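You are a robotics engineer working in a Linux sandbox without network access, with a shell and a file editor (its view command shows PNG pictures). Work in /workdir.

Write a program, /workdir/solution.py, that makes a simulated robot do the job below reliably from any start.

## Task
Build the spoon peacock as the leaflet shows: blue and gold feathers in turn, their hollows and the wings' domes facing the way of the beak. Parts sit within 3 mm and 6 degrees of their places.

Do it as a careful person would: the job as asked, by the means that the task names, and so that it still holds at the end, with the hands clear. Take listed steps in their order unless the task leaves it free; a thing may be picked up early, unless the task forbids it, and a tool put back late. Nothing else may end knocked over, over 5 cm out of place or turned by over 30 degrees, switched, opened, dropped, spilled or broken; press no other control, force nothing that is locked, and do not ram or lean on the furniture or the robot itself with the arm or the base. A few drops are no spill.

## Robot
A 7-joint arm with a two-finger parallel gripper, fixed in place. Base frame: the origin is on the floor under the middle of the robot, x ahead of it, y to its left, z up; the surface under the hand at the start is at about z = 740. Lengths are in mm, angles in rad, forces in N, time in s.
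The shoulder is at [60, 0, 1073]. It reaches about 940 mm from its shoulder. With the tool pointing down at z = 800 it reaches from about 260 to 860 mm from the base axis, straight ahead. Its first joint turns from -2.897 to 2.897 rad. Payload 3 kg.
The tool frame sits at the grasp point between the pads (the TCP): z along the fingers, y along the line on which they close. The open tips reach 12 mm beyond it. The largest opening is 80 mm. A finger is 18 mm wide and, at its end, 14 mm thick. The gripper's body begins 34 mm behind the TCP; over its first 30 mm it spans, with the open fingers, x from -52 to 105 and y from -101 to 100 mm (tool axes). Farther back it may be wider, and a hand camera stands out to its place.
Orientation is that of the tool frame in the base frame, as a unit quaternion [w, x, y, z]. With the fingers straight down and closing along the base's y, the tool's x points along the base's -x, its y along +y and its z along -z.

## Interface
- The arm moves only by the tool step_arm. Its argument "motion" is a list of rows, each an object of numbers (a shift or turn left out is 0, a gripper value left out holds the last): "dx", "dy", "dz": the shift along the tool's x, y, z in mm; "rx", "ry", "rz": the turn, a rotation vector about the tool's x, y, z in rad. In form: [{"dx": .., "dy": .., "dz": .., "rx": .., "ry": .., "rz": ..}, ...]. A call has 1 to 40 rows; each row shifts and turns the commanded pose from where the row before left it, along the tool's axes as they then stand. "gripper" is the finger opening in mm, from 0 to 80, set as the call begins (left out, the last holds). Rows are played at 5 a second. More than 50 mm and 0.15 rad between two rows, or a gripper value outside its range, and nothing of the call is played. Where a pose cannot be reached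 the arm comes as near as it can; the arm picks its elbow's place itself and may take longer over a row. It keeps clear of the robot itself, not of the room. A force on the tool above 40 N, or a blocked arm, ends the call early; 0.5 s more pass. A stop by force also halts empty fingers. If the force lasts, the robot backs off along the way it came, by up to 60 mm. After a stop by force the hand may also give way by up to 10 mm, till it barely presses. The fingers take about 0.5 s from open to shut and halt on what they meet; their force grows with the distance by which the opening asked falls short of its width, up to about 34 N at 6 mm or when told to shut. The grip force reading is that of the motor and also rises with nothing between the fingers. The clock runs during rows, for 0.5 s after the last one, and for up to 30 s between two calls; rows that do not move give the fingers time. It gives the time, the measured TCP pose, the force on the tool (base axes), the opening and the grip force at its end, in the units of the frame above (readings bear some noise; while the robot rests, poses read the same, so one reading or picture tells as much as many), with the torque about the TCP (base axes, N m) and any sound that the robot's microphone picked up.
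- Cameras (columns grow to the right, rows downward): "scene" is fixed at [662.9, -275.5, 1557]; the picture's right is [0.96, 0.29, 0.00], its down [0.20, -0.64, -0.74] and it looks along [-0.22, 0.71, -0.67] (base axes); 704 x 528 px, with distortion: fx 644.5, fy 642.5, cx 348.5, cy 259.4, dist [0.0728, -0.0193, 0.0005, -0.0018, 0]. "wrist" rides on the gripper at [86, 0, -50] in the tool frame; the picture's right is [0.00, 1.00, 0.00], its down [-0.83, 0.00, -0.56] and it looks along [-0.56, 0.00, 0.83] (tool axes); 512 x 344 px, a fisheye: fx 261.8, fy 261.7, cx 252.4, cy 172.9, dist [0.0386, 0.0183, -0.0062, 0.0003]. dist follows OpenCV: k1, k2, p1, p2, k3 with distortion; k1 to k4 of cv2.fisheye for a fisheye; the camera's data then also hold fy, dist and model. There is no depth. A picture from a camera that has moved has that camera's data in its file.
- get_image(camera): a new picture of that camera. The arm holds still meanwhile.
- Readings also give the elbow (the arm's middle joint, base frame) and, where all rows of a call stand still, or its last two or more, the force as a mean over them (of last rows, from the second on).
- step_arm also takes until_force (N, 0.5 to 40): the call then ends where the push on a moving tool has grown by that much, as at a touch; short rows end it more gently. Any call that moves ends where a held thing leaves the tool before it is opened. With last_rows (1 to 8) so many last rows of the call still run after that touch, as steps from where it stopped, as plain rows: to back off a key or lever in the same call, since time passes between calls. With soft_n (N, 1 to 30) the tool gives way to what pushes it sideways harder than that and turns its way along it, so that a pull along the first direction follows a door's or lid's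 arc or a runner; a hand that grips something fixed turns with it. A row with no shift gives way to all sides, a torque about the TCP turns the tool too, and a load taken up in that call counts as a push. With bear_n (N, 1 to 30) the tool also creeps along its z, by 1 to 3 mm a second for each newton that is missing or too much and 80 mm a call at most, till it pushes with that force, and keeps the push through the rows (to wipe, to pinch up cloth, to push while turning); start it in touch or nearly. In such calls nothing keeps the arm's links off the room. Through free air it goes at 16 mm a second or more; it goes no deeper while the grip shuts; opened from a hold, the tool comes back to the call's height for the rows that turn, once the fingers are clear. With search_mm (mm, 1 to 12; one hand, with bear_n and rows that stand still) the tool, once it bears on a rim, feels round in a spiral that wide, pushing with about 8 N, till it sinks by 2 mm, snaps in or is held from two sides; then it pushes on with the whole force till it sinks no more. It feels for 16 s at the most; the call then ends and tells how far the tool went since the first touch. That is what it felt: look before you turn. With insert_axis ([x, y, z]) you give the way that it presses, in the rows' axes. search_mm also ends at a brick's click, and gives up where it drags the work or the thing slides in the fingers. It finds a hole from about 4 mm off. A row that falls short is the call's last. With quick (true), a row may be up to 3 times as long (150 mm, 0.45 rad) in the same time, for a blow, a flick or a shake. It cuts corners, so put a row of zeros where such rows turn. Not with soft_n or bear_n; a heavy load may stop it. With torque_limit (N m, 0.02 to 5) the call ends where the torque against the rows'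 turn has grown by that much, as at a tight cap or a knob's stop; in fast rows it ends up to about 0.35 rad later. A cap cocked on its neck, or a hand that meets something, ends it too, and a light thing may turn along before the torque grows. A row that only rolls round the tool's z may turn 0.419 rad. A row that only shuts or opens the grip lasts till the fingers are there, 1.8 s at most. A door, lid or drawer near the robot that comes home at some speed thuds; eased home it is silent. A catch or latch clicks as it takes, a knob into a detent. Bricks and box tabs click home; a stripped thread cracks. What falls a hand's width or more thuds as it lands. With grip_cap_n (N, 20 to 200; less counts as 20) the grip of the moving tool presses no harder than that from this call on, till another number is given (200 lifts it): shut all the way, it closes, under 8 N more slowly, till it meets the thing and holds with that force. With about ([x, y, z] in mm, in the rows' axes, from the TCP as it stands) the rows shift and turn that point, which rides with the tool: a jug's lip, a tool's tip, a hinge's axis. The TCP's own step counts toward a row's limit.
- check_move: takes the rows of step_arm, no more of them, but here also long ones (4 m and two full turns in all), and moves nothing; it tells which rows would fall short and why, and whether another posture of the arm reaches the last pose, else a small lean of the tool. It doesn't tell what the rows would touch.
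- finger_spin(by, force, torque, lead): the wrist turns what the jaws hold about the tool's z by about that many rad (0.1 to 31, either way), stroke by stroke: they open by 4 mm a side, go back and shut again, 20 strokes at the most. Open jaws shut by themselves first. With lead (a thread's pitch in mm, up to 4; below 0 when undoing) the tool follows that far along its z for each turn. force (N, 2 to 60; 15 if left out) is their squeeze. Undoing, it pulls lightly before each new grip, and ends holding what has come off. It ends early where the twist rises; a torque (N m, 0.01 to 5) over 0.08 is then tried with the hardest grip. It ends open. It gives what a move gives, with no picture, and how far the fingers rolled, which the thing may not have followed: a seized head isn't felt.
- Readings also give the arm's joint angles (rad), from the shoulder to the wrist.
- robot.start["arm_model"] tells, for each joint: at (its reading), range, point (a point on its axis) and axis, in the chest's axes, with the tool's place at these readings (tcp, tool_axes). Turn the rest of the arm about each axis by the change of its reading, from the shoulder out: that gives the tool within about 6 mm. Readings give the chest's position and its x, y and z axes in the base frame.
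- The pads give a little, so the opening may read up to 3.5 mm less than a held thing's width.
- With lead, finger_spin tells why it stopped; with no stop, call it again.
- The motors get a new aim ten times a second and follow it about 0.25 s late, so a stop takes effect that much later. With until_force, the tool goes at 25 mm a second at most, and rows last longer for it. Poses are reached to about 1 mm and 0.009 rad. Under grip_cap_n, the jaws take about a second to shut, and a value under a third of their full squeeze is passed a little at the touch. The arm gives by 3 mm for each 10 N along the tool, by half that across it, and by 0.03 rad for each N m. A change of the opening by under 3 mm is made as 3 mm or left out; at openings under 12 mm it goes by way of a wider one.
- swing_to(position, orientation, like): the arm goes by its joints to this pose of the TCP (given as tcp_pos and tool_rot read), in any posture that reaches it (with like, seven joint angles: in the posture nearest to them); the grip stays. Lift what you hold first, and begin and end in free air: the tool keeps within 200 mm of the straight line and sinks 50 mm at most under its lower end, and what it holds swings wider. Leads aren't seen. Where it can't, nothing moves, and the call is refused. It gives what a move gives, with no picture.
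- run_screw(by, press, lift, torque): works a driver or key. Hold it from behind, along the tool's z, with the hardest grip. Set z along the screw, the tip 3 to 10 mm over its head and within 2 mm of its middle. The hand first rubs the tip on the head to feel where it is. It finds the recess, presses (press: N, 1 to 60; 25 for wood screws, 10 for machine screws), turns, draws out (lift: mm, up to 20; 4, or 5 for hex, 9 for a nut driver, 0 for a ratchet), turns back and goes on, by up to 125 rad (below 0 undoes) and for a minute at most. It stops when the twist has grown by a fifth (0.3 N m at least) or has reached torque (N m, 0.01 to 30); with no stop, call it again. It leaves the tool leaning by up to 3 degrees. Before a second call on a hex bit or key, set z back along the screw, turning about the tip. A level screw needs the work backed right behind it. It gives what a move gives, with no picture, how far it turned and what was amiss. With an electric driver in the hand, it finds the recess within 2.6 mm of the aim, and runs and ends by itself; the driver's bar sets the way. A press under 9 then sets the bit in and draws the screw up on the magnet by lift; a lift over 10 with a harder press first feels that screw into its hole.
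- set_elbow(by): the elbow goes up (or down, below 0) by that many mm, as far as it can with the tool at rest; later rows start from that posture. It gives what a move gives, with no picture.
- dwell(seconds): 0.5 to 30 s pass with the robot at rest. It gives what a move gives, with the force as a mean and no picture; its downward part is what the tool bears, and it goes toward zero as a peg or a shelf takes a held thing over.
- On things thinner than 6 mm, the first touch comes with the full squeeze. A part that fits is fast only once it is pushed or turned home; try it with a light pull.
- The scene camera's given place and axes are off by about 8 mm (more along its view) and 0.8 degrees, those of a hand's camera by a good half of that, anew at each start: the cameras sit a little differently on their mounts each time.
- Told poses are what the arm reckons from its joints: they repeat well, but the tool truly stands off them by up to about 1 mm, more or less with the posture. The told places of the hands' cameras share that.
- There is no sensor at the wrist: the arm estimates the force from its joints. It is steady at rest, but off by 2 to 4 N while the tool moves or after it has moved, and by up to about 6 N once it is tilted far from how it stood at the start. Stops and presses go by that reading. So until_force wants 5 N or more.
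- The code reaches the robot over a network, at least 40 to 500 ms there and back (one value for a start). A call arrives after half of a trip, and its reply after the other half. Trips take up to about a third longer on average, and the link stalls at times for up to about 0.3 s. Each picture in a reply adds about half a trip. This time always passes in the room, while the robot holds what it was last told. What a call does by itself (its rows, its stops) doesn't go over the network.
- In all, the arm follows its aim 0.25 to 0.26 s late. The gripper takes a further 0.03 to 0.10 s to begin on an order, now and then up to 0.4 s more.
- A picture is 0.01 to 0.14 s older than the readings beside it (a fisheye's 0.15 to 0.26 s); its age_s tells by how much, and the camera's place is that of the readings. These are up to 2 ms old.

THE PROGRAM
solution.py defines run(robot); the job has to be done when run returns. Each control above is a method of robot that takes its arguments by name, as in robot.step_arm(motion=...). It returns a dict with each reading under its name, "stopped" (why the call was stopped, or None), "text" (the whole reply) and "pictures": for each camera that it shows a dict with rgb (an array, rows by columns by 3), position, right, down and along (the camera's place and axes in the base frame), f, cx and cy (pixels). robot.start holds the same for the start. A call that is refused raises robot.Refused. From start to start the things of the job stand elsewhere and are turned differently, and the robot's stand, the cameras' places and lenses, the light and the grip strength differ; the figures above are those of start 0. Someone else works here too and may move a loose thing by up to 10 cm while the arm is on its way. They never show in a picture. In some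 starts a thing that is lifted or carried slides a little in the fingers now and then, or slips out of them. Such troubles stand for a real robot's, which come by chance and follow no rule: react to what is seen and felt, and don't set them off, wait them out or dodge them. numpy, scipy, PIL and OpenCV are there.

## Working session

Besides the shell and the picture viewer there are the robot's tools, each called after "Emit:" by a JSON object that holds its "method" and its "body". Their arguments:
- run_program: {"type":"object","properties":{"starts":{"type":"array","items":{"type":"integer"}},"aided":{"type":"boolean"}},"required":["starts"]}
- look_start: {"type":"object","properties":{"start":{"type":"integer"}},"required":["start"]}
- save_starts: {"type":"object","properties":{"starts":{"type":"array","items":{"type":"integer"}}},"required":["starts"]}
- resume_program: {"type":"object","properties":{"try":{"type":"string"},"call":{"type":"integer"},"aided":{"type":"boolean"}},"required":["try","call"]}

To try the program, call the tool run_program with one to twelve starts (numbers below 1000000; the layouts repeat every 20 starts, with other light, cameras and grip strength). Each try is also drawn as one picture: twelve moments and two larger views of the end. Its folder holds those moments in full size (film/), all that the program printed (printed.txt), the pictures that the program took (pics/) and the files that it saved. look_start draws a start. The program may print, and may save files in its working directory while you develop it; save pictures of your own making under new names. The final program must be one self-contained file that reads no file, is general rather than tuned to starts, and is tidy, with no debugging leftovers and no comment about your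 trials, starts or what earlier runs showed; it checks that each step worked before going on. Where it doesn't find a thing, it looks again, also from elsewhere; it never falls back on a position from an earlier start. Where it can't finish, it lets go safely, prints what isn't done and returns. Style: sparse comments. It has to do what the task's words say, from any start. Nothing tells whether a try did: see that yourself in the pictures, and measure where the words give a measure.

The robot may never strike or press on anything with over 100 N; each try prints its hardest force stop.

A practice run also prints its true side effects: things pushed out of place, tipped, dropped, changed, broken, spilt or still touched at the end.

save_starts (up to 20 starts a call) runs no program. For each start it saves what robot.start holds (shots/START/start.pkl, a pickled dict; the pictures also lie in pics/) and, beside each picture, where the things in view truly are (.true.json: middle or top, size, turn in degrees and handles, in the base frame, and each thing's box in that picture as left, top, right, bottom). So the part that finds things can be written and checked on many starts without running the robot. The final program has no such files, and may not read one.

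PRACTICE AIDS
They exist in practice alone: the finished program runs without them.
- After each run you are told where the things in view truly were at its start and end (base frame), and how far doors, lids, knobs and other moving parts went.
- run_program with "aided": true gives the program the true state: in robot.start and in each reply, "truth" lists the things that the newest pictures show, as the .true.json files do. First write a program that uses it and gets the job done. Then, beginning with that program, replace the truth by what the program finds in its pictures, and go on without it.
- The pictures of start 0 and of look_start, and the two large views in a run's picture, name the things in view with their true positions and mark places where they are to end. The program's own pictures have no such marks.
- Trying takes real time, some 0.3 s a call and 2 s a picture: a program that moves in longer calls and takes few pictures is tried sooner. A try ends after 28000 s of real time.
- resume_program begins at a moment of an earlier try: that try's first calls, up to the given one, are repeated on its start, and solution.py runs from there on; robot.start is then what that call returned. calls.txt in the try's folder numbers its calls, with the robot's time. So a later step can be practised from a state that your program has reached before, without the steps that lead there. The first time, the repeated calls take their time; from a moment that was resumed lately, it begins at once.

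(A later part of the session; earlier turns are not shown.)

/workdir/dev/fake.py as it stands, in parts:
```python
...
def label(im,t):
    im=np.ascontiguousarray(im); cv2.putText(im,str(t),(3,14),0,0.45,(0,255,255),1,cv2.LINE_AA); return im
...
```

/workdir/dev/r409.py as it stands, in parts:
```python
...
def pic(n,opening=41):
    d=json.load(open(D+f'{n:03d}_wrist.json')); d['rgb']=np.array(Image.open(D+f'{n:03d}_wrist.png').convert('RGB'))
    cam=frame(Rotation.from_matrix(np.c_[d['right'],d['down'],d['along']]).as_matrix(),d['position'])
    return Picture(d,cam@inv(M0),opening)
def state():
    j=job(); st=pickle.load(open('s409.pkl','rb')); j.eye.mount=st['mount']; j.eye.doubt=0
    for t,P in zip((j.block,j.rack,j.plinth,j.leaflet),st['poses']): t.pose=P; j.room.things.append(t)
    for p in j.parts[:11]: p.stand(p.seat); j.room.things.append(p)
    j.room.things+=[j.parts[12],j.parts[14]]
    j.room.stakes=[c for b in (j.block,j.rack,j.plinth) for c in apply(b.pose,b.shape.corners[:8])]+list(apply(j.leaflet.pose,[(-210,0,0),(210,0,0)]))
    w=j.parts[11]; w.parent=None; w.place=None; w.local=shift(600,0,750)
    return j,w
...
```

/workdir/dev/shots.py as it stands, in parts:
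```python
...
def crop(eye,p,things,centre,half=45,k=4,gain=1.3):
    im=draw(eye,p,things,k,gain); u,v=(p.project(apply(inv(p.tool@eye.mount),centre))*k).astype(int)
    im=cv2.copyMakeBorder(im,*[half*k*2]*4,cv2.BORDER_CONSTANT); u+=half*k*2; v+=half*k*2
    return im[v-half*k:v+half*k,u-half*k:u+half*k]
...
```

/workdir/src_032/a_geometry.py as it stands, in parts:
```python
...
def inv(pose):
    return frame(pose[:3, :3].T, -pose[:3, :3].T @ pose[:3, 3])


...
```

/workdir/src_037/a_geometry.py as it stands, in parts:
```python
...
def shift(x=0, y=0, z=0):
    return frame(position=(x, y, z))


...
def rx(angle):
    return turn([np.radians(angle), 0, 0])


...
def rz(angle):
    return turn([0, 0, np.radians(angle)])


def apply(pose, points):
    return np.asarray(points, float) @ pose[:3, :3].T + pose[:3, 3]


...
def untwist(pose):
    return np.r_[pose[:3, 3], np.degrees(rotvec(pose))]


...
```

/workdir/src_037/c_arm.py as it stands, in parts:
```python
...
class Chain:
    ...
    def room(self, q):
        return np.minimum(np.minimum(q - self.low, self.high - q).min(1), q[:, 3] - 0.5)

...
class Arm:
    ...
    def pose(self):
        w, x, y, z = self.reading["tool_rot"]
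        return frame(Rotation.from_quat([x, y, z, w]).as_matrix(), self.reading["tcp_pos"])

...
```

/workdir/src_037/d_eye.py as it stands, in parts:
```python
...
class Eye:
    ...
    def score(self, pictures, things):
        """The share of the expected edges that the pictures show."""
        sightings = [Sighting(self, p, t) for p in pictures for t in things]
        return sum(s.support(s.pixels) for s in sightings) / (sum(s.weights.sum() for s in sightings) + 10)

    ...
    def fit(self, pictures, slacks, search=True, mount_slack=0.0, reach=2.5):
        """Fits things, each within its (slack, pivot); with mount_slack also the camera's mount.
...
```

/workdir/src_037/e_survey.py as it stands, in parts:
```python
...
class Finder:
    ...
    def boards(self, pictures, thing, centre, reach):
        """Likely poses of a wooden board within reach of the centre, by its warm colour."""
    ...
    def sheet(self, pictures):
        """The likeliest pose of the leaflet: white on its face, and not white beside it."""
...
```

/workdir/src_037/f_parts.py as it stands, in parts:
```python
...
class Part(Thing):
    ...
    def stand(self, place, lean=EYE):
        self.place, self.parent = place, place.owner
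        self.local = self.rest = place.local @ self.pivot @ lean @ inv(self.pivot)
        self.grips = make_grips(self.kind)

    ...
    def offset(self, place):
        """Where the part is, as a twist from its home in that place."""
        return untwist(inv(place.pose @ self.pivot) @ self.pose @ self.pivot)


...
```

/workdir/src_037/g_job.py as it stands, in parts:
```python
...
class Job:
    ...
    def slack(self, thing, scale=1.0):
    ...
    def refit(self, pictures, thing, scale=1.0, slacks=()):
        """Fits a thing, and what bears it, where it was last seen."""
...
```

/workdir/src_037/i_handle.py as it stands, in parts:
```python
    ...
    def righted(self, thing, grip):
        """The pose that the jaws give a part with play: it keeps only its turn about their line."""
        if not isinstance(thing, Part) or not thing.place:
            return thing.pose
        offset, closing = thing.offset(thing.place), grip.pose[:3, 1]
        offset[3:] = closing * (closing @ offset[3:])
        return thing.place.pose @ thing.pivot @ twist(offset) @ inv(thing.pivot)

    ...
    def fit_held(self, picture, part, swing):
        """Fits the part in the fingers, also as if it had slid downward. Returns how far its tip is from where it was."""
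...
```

View /workdir/v/a.png

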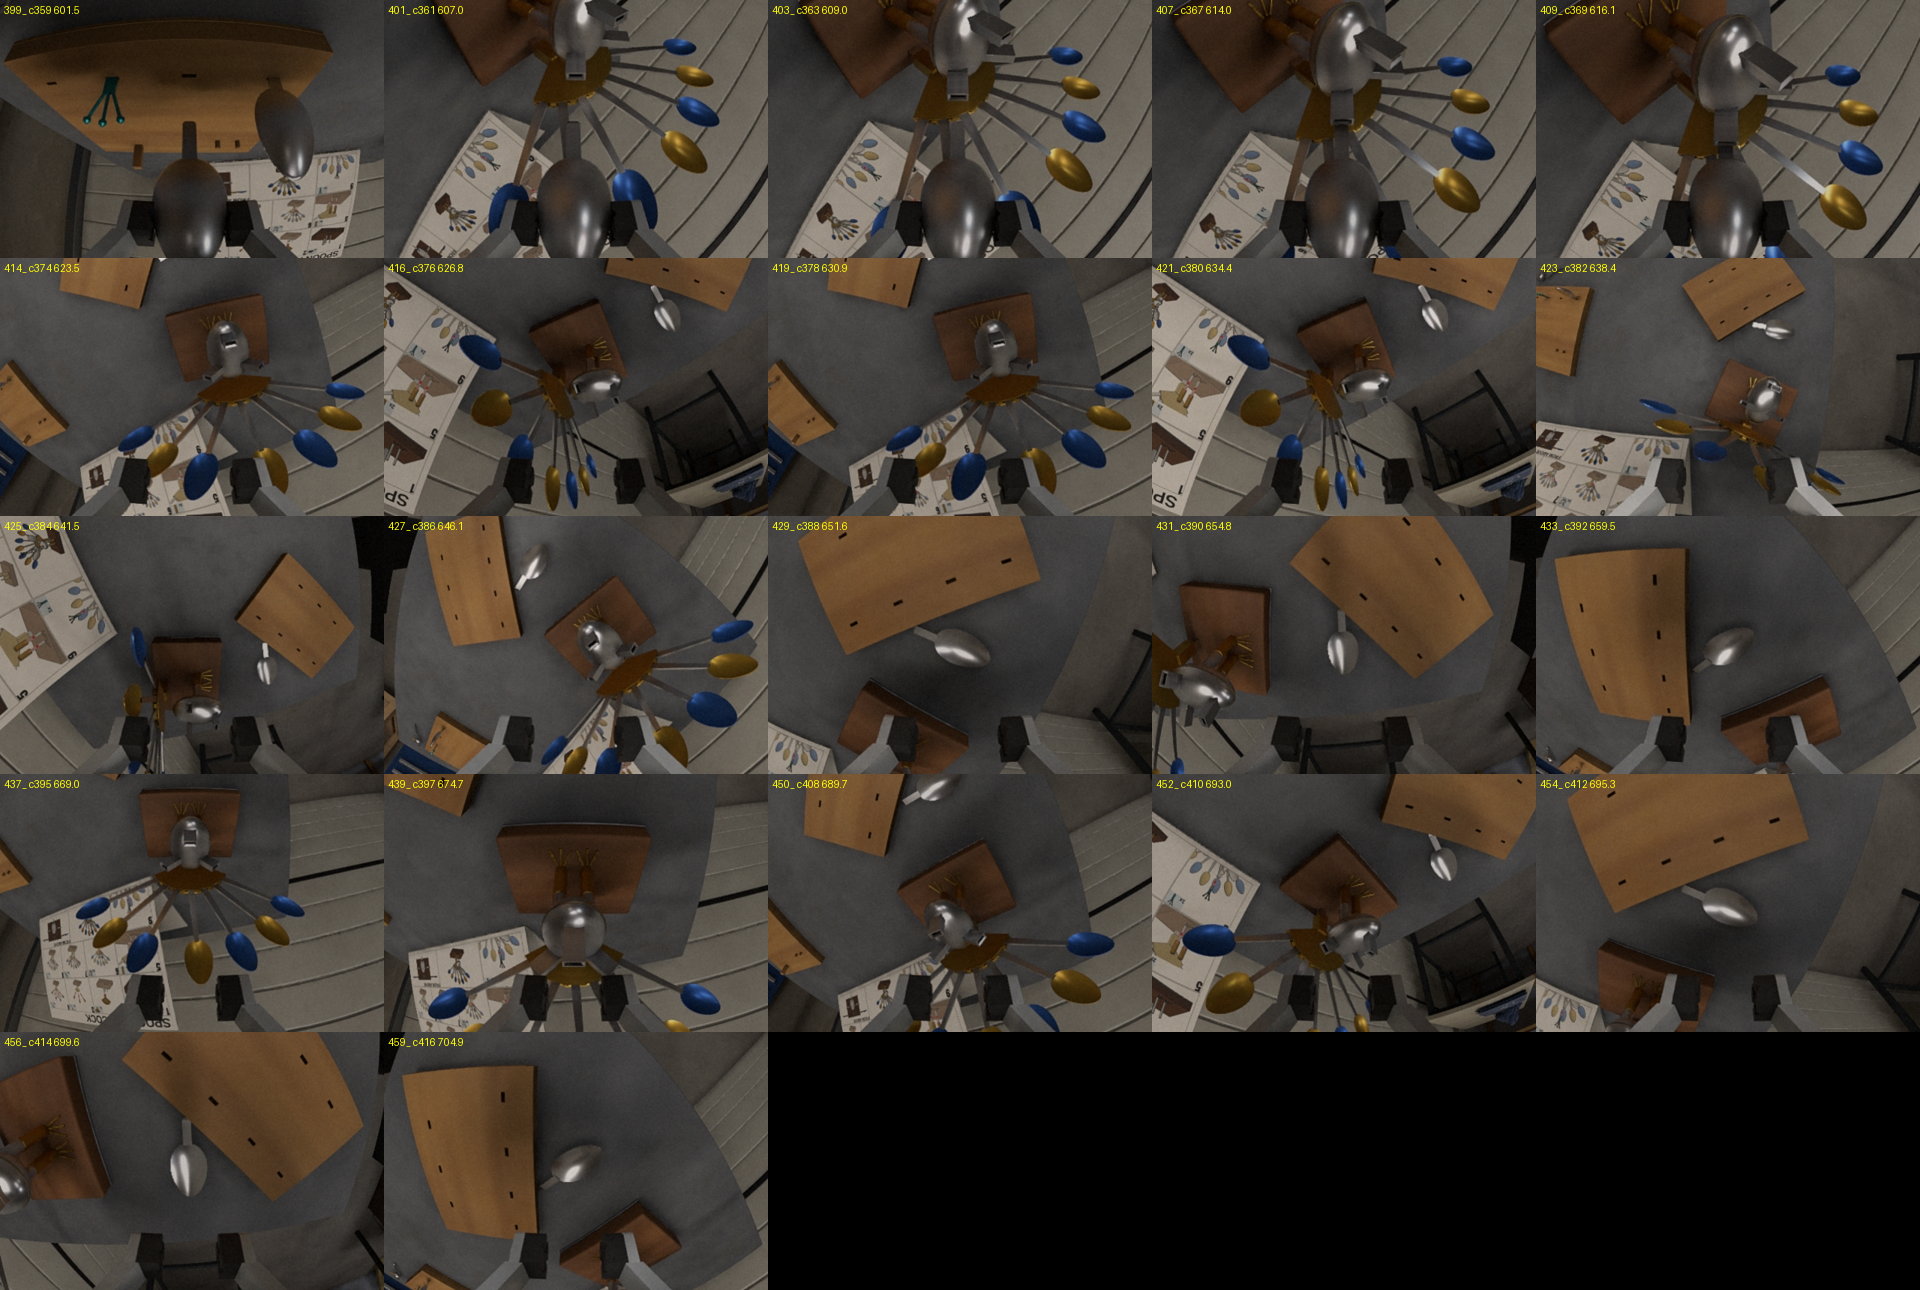

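```bash
cd /workdir && python - <<'E'
from PIL import Image,ImageDraw
import numpy as np,glob,os
D='runs/037_start409/pics/'
ns=[n for n in sorted(int(os.path.basename(f)[:3]) for f in glob.glob(D+'*_wrist.png')) if 385<n<410]; print(ns)
ns=ns[-8:]
W=Image.new('RGB',(4*480,2*640))
for i,n in enumerate(ns):
    a=np.array(Image.open(D+f'{n}_wrist.png').convert('RGB')).astype(float); a=(255*(a/255)**0.7).astype(np.uint8)
    im=Image.fromarray(a).crop((172,90,332,303)).resize((480,640),Image.BICUBIC); ImageDraw.Draw(im).text((4,4),str(n),fill='yellow'); W.paste(im,(480*(i%4),640*(i//4)))
W.save('v/a.png')
E
```

```text
[386, 388, 391, 393, 399, 401, 403, 407, 409]
```

View /workdir/v/a.png

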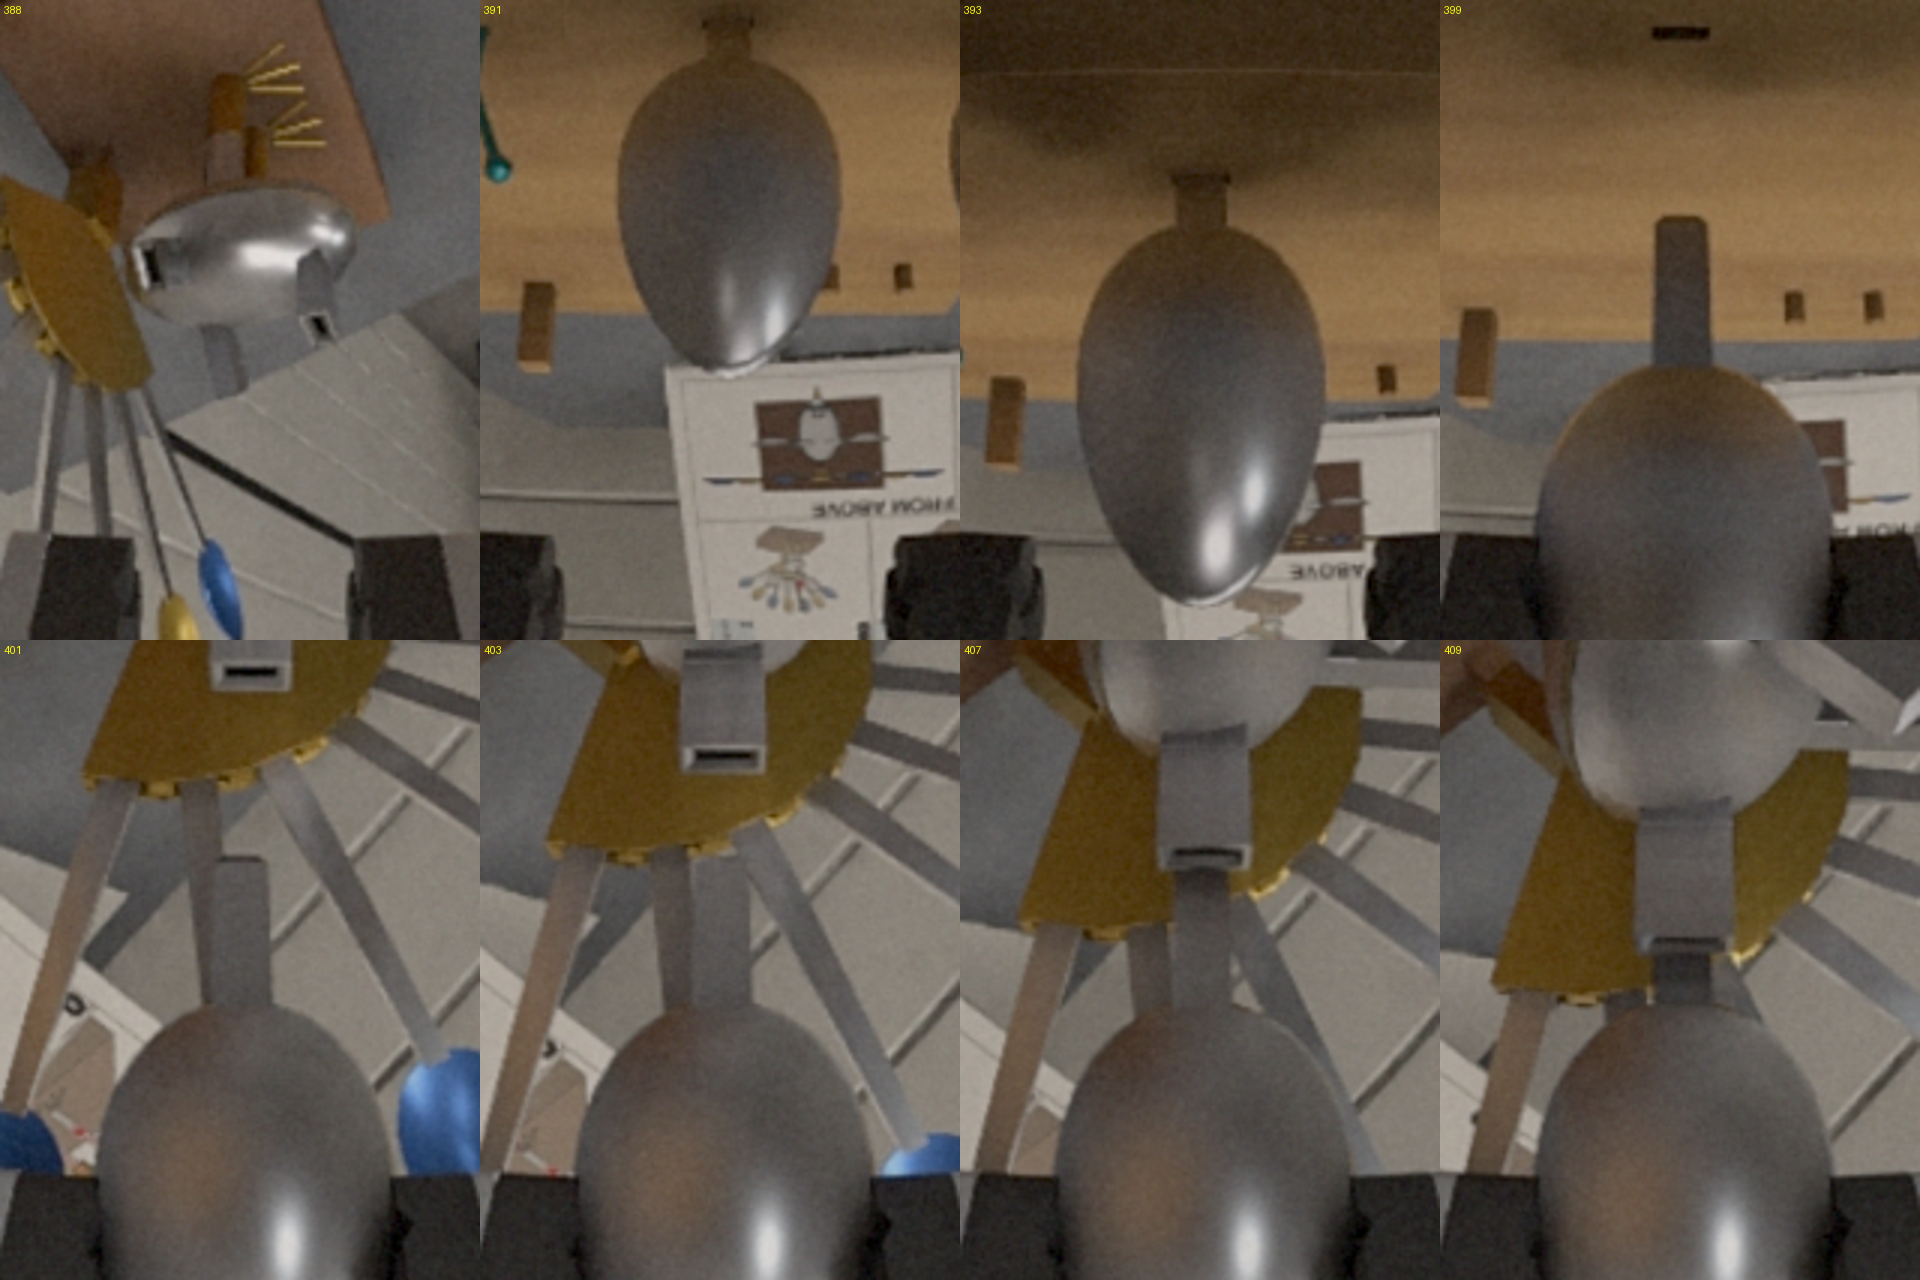

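```bash
cd /workdir/dev && sed -n '/^class Arm/,$p' ../src/c_arm.py && cat > t91.py <<'E'
from r409 import *
j,w=state(); a=j.arm
def setarm(p):
    x,y,z,ww=Rotation.from_matrix(p.tool[:3,:3]).as_quat(); a.reading={**a.reading,'tool_rot':[ww,x,y,z],'tcp_pos':p.tool[:3,3],'opening':p.opening}
w.stand(w.home,rx(2.5)); j.room.things.append(w)
P=[pic(n,41) for n in (391,393)]; setarm(P[1])
print('block',j.refit(P,w),w.offset(w.home))
g=w.grips[0]
for k,g in enumerate(w.grips): print(k,untwist(inv(j.righted(w,g)@g.pose@shift(z=-30))@P[1].tool))
g=min(w.grips,key=lambda g:np.linalg.norm(untwist(inv(j.righted(w,g)@g.pose@shift(z=-30))@P[1].tool)))
ims=[label(crop(j.eye,P[1],[w,j.block],apply(w.pose,(0,0,30)),100,2,1.5),393)]
w.parent=a; w.local=inv(g.pose); w.place=None; a.held=w; a.width=34.6
p=pic(399,34.6); setarm(p); w.down=-a.pose[2,:3]; w.trust=0.05
print('nominal tip in slot frame',untwist(inv(w.home.pose)@w.pose))
ims.append(label(crop(j.eye,p,[w,j.block],apply(w.pose,(0,0,20)),100,2,1.5),399))
print('held moved',j.fit_held(p,w,1.3),untwist(g.pose@w.local)); 
ims.append(label(crop(j.eye,p,[w],apply(w.pose,(0,0,20)),100,2,1.5),'399 fit')); fitted=w.local
w.local=inv(g.pose)
j.plinth.pose=shift(625,107,j.plinth.pose[2,3])@rz(-109)
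PP=[pic(n,34.6) for n in (386,388)]; 
for x,y,yaw in ((620,100,-109),(610,110,-92),(625,107,-109)):
    pass
Q=[pic(n,41) for n in (414,416,419,421)]
j.room.things.remove(w)
c=j.finder.boards(Q,j.plinth,np.array([625,107]),100); print([(round(m,2),untwist(p).round()) for m,p in c])
best=[]
for m,p0 in c:
    j.plinth.pose=p0; j.eye.fit(Q,{j.plinth:j.slack(j.plinth,3)}); best.append((j.eye.score(Q,[j.plinth,j.body,j.parts[0]]),j.plinth.pose))
j.plinth.pose=max(best,key=lambda b:b[0])[1]; j.refit(Q,j.body); print('after',untwist(j.plinth.pose),j.body.offset(j.body.seat))
j.refit(PP,j.body); print('before',untwist(j.plinth.pose),j.body.offset(j.body.seat))
j.room.things.append(w)
seats=[q.seat for q in j.parts[11:13]]
pl=j.plinth.pose
for ns in ((401,),(401,403),(407,),(409,)):
    P=[pic(n,34.6) for n in ns]; setarm(P[-1]); s=j.refit(P,j.body)
    seat=min(seats,key=lambda s:np.linalg.norm((s.pose-w.pose)[:3,3]))
    print(ns,round(s,2),untwist(inv(pl)@j.plinth.pose),j.body.offset(j.body.seat),'tip',untwist(inv(seat.pose)@w.pose),'fitted',apply(inv(seat.pose)@a.pose@fitted,(0,0,0)))
    ims.append(label(crop(j.eye,P[-1],[w,j.body,j.plinth],apply(w.pose,(0,0,0)),100,2,1.5),ns))
sheet(ims,4,'../v/a.png')
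E
python t91.py
```

```text
class Arm:
    """Moves the tool, and keeps track of the commanded pose."""

    def __init__(self, robot, room):
        self.robot, self.room, self.chain = robot, room, Chain(robot.start)
        self.reading = robot.start
        self.aim = self.pose
        self.held, self.width = None, 0.0

    @property
    def pose(self):
        w, x, y, z = self.reading["tool_rot"]
        return frame(Rotation.from_quat([x, y, z, w]).as_matrix(), self.reading["tcp_pos"])

    @property
    def opening(self):
        return self.reading["opening"]

    @property
    def force(self):
        return np.array(self.reading["force"])

    def play(self, poses, **options):
        """Goes through the poses, a row each. Returns whether the last one was reached."""
        for first in range(0, len(poses), 40):
            rows = []
            for pose in poses[first:first + 40]:
                step = inv(self.aim) @ pose
                row = np.r_[step[:3, 3].round(1), rotvec(step).round(3)]
                rows.append(dict(zip(("dx", "dy", "dz", "rx", "ry", "rz"), row.tolist())))
                self.aim = self.aim @ shift(*row[:3]) @ turn(row[3:])
            self.reading = self.robot.step_arm(motion=rows, **options)
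            short = self.reading["stopped"] or "out of reach" in self.reading["text"]
            if short:
                self.aim = self.pose
            if self.held is not None and self.opening < max(SHUT, self.width - 4):
                thing, self.width = self.held, self.opening
                if self.opening >= SHUT:
                    raise Slipped(thing, "has turned in the fingers")
                self.held = None
                thing.rest_on(None)
                raise Slipped(thing, "slipped out of the fingers")
            if short:
                return False
        return True

    def go(self, *goals, step=30, angle=6, **options):
        """Straight lines, with a rest at each goal."""
        poses, last = [], self.aim
        for goal in goals:
            poses += line(last, goal, step, angle) + [goal]
            last = goal
        return self.play(poses, **options)

    def grip(self, opening):
        self.play([self.aim] * 3, gripper=float(opening))
        return self.opening

    def seize(self, thing, width):
        if self.grip(0) < SHUT or abs(self.opening - width + 0.5) > (3.0 if width < 10 else 3.5):
            return False
        self.held, self.width = thing, self.opening
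        thing.rest_on(self)
        return True

    def release(self, opening, parent):
        if self.held is not None:
            self.held.rest_on(parent)
        self.held = None
        self.grip(opening)

    def creep(self, goals, point=(0, 0, 0), tolerance=0.45):
        """Goes from goal to goal, and corrects the aim until a point on the tool is on their line."""
        lag, way = np.zeros(3), unit((goals[-1] - goals[0])[:3, 3])
        for k, goal in enumerate(goals + goals[-1:] * 4, 1):
            if not self.go(shift(*lag) @ goal, step=3, until_force=10):
                return False
            error = apply(goal, point) - apply(self.pose, point)
            if k >= len(goals) and np.linalg.norm(error - 0.6 * way * (way @ error)) < tolerance:
                break
            lag = np.clip(lag + 0.5 * error, -3, 3)
        return True

    def carried(self):
        return [t for t in self.room.things if self.held is not None and t.rides(self.held)]

    def load(self):
        """Boxes round what the hand carries, in the tool's frame."""
        chunks = [apply(inv(self.pose) @ t.pose, chunk) for t in self.carried()
                  for chunk in np.array_split(t.shape.skin[np.argsort(t.shape.skin[:, 2])], 5)]
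        return [(chunk.min(0), chunk.max(0)) for chunk in chunks]

    def lift_elbow(self):
        now = np.array([self.reading["joint angles"]])
        q, spare = self.chain.solve(self.pose[None], now)
        elbows = self.chain.forward(np.vstack([now, q]))[2][:, 3, 2]
        if spare[0] > 0.05 and elbows[1] > elbows[0] + 15:
            q = self.chain.step(np.linspace(now[0], q[0], 12), np.array([self.pose] * 12), np.zeros((12, 7)))[0]
            gaps = self.room.clearance([self.pose] * 12, self.opening, self.room.cloud(self.carried()), self.chain.balls(q))
            if gaps.min() >= min(gaps[0], 20):
                self.reading = self.robot.set_elbow(by=200)

    def travel(self, goal):
        """Takes a clear way to the goal, in long rows and with a rest at each corner."""
        step, angle = (45, 8) if self.held is None else (32, 6)
        for _ in range(3):
            way, poses = [self.aim] + Router(self, goal).find(), [self.aim]
            moves = unit(np.diff(np.array(way) * (100, 100, 100, 1), axis=0).reshape(-1, 16))
            for pose, after, bend in zip(way[1:], way[2:], (moves[1:] * moves[:-1]).sum(1) < 0.85):
                if bend or len(line(poses[-1], after, step, angle)) > 1:
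                    poses += line(poses[-1], pose, step, angle) + [pose] * int(bend)
            if self.play(poses[1:] + line(poses[-1], goal, step, angle) + [goal]):
                self.lift_elbow()
                self.aim = self.aim @ twist(untwist(inv(self.aim) @ self.pose) * np.repeat([0.5, 0.3], 3))
                return
            if self.reading["stopped"]:
                raise Moved("the arm was stopped on its way")
        raise NoWay("the arm does not get to its goal")

    def reach(self, goals):
        """Travels to the first of the goals to which there is a way. Returns which that is."""
        for index, goal in enumerate(goals):
            with suppress(NoWay):
                self.travel(goal)
                return index
        raise NoWay("no clear way was found")
block 0.5423184146474251 [-0.01 -0.1   0.04  2.87  0.11  0.17]
0 [ 0.17 -0.08 -0.27 -0.    0.33 -0.04]
1 [-5.09 -0.08  0.16 -0.   10.33 -0.04]
2 [ 5.32 -0.08  2.37  0.   -7.67 -0.04]
3 [  8.64  -0.08   3.22   0.   -14.67  -0.04]
4 [ -5.32   0.08   2.37  12.04   0.   179.56]
5 [ -0.05  17.43   5.44  27.29 -27.13  86.92]
6 [  0.05 -17.43   5.44 -27.13 -27.3  -87.05]
nominal tip in slot frame [-0.12  0.42 42.32  3.   -0.11  0.03]
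held moved 4.549226571397088 [ 0.05  4.46  0.9   3.56 -0.45  3.03]
[(np.float64(0.0), array([700.,  77., 740.,   0.,   0.,  75.])), (np.float64(0.0), array([ 700.,   77.,  740.,   -0.,   -0., -105.])), (np.float64(0.0), array([715., 137., 740.,   0.,   0., 150.])), (np.float64(0.0), array([715., 137., 740.,   0.,   0., -30.]))]Traceback (most recent call last):
  File "/workdir/dev/t91.py", line 29, in <module>
    j.plinth.pose=max(best,key=lambda b:b[0])[1]; j.refit(Q,j.body); print('after',untwist(j.plinth.pose),j.body.offset(j.body.seat))
                                                  ~~~~~~~^^^^^^^^^^
  File "/workdir/dev/core.py", line 1285, in refit
    raise self.lose(stack[0], "is not where it was")
core.Moved: the plinth is not where it was
```

View /workdir/v/a.png

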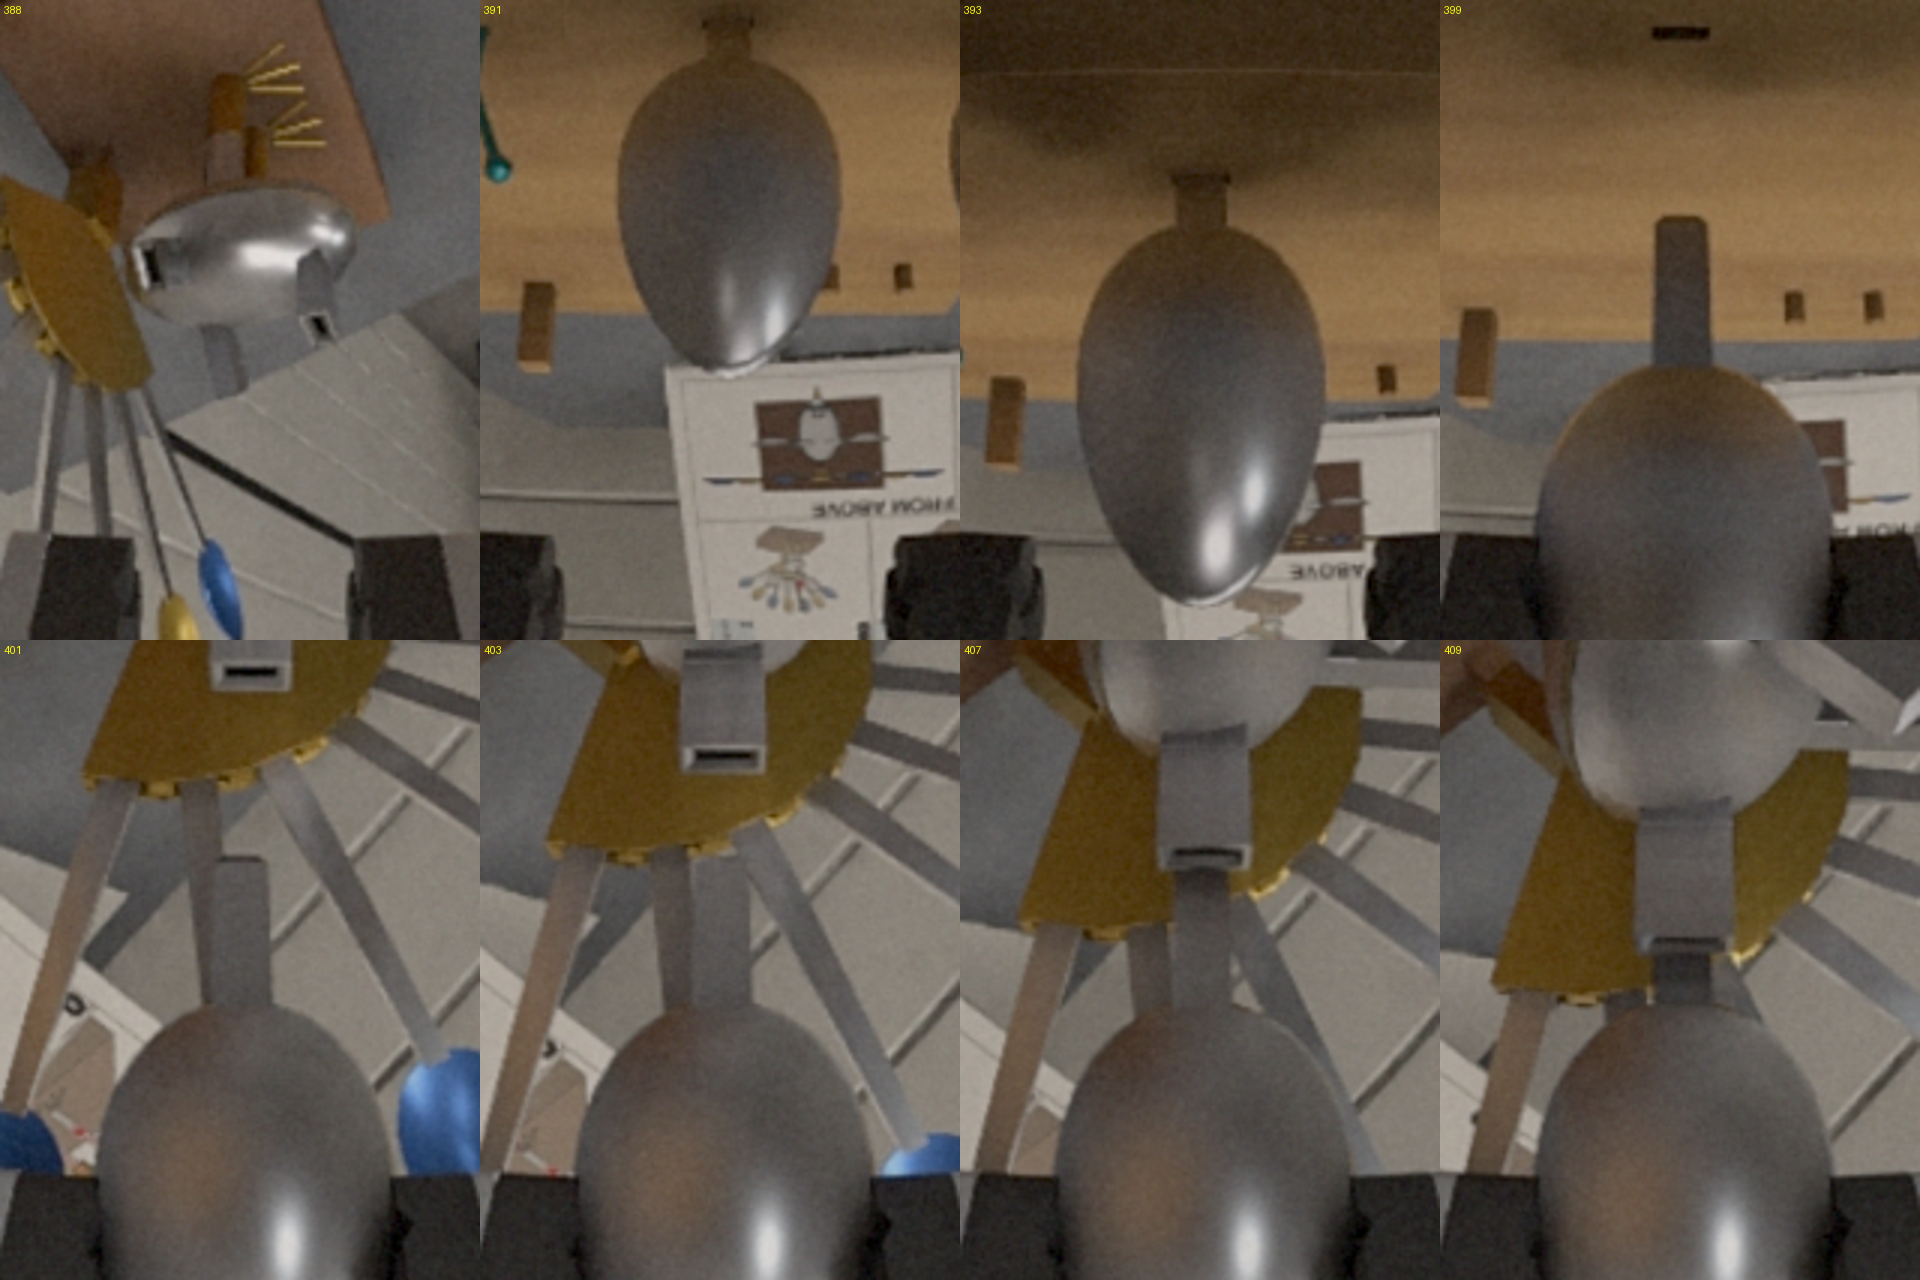

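```bash
cd /workdir/dev && ls -d ../runs/03[0-6]_* | wc -l; ls ../runs/03[0-6]_*/shots.pkl | wc -l; python lg.py 036_start304 0 5000 | grep -n -i "wing" | head -40; cat lg.py
```

```text
76
64
85:687 take wing 
88:718 TROUBLE Trouble the wing seems to have slid in the fingers ['advance', 'insert'] [137.2 475.8 848.4]
95:770 TROUBLE Trouble the wing is not where it was put ['advance'] [147.6 444 877.3]
101:809 take wing 
103:833 lay wing 
108:860 take wing 
117:916 TROUBLE Trouble the wing did not go in ['advance', 'insert'] [161.1 564.3 835.6]
123:964 TROUBLE Trouble the wing did not go in ['advance', 'insert'] [161 563.9 835.5]
131:1038 take wing 
134:1112 TROUBLE Trouble the wing seems to have slid in the fingers ['advance', 'insert'] [499.4 499.1 926.5]
142:1171 take wing 
149:1229 take wing 
import sys,re,glob
# lg.py run t0 t1 [regex to keep]
L=open(glob.glob(f'/workdir/runs/{sys.argv[1]}*')[0]+'/log.txt').read().split('\n'); t0,t1=float(sys.argv[2]),float(sys.argv[3])
keep=sys.argv[4] if len(sys.argv)>4 else r'TROUBLE|  at |  ! |truth|take |open |grip |NOT F|fit_held|drag|lay |press|survey'
last=''
for l in L:
    m=re.match(r'\s*([\d.]+) c(\d+) (.*)',l)
    if not m or not t0<=float(m[1])<=t1 or not re.search(keep,l): continue
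    s=re.sub(r'\s+',' ',m[3]).replace('[ ','[').replace(' ]',']'); s=re.sub(r'-0\.(?=[ \]])','0',s); s=re.sub(r'\.(?=[ \]])','',s)
    s=re.sub(r'stopped in row (\d+): the force on the tool changed.*got \[\]',r'force row \1',s); s=re.sub(r' q \[.*?\]','',s)
    if s!=last: print(round(float(m[1])),s[:190])
    last=s
```

```bash
cd /workdir/dev && grep -n -A42 "take wing" ../runs/036_start305/log.txt | head -60 | cut -c1-210; ls -d ../runs/03[0-6]_*/ | xargs -n1 basename | tr '\n' ' '
```

```text
030_start100 030_start101 030_start102 030_start103 030_start104 030_start105 030_start106 030_start107 030_start108 030_start109 030_start110 030_start111 031_start112 031_start113 031_start114 031_start115 031_start116 031_start117 031_start118 031_start119 031_start120 031_start121 031_start122 031_start123 032_start200 032_start201 032_start202 032_start203 032_start204 032_start205 032_start206 032_start207 032_start208 032_start209 032_start210 032_start211 033_start212 033_start213 033_start214 033_start215 033_start216 033_start217 033_start218 033_start219 033_start220 033_start221 033_start222 033_start223 034_start212 034_start214 034_start217 034_start218 034_start304 034_start305 034_start306 034_start307 034_start308 034_start309 034_start310 034_start311 035_start214 035_start217 035_start306 035_start308 036_start214 036_start218 036_start304 036_start313 036_start317 036_start322 036_start326 036_start328 036_start330 036_start333 036_start338 036_start350 grep: ../runs/036_start305/log.txt: No such file or directory
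```

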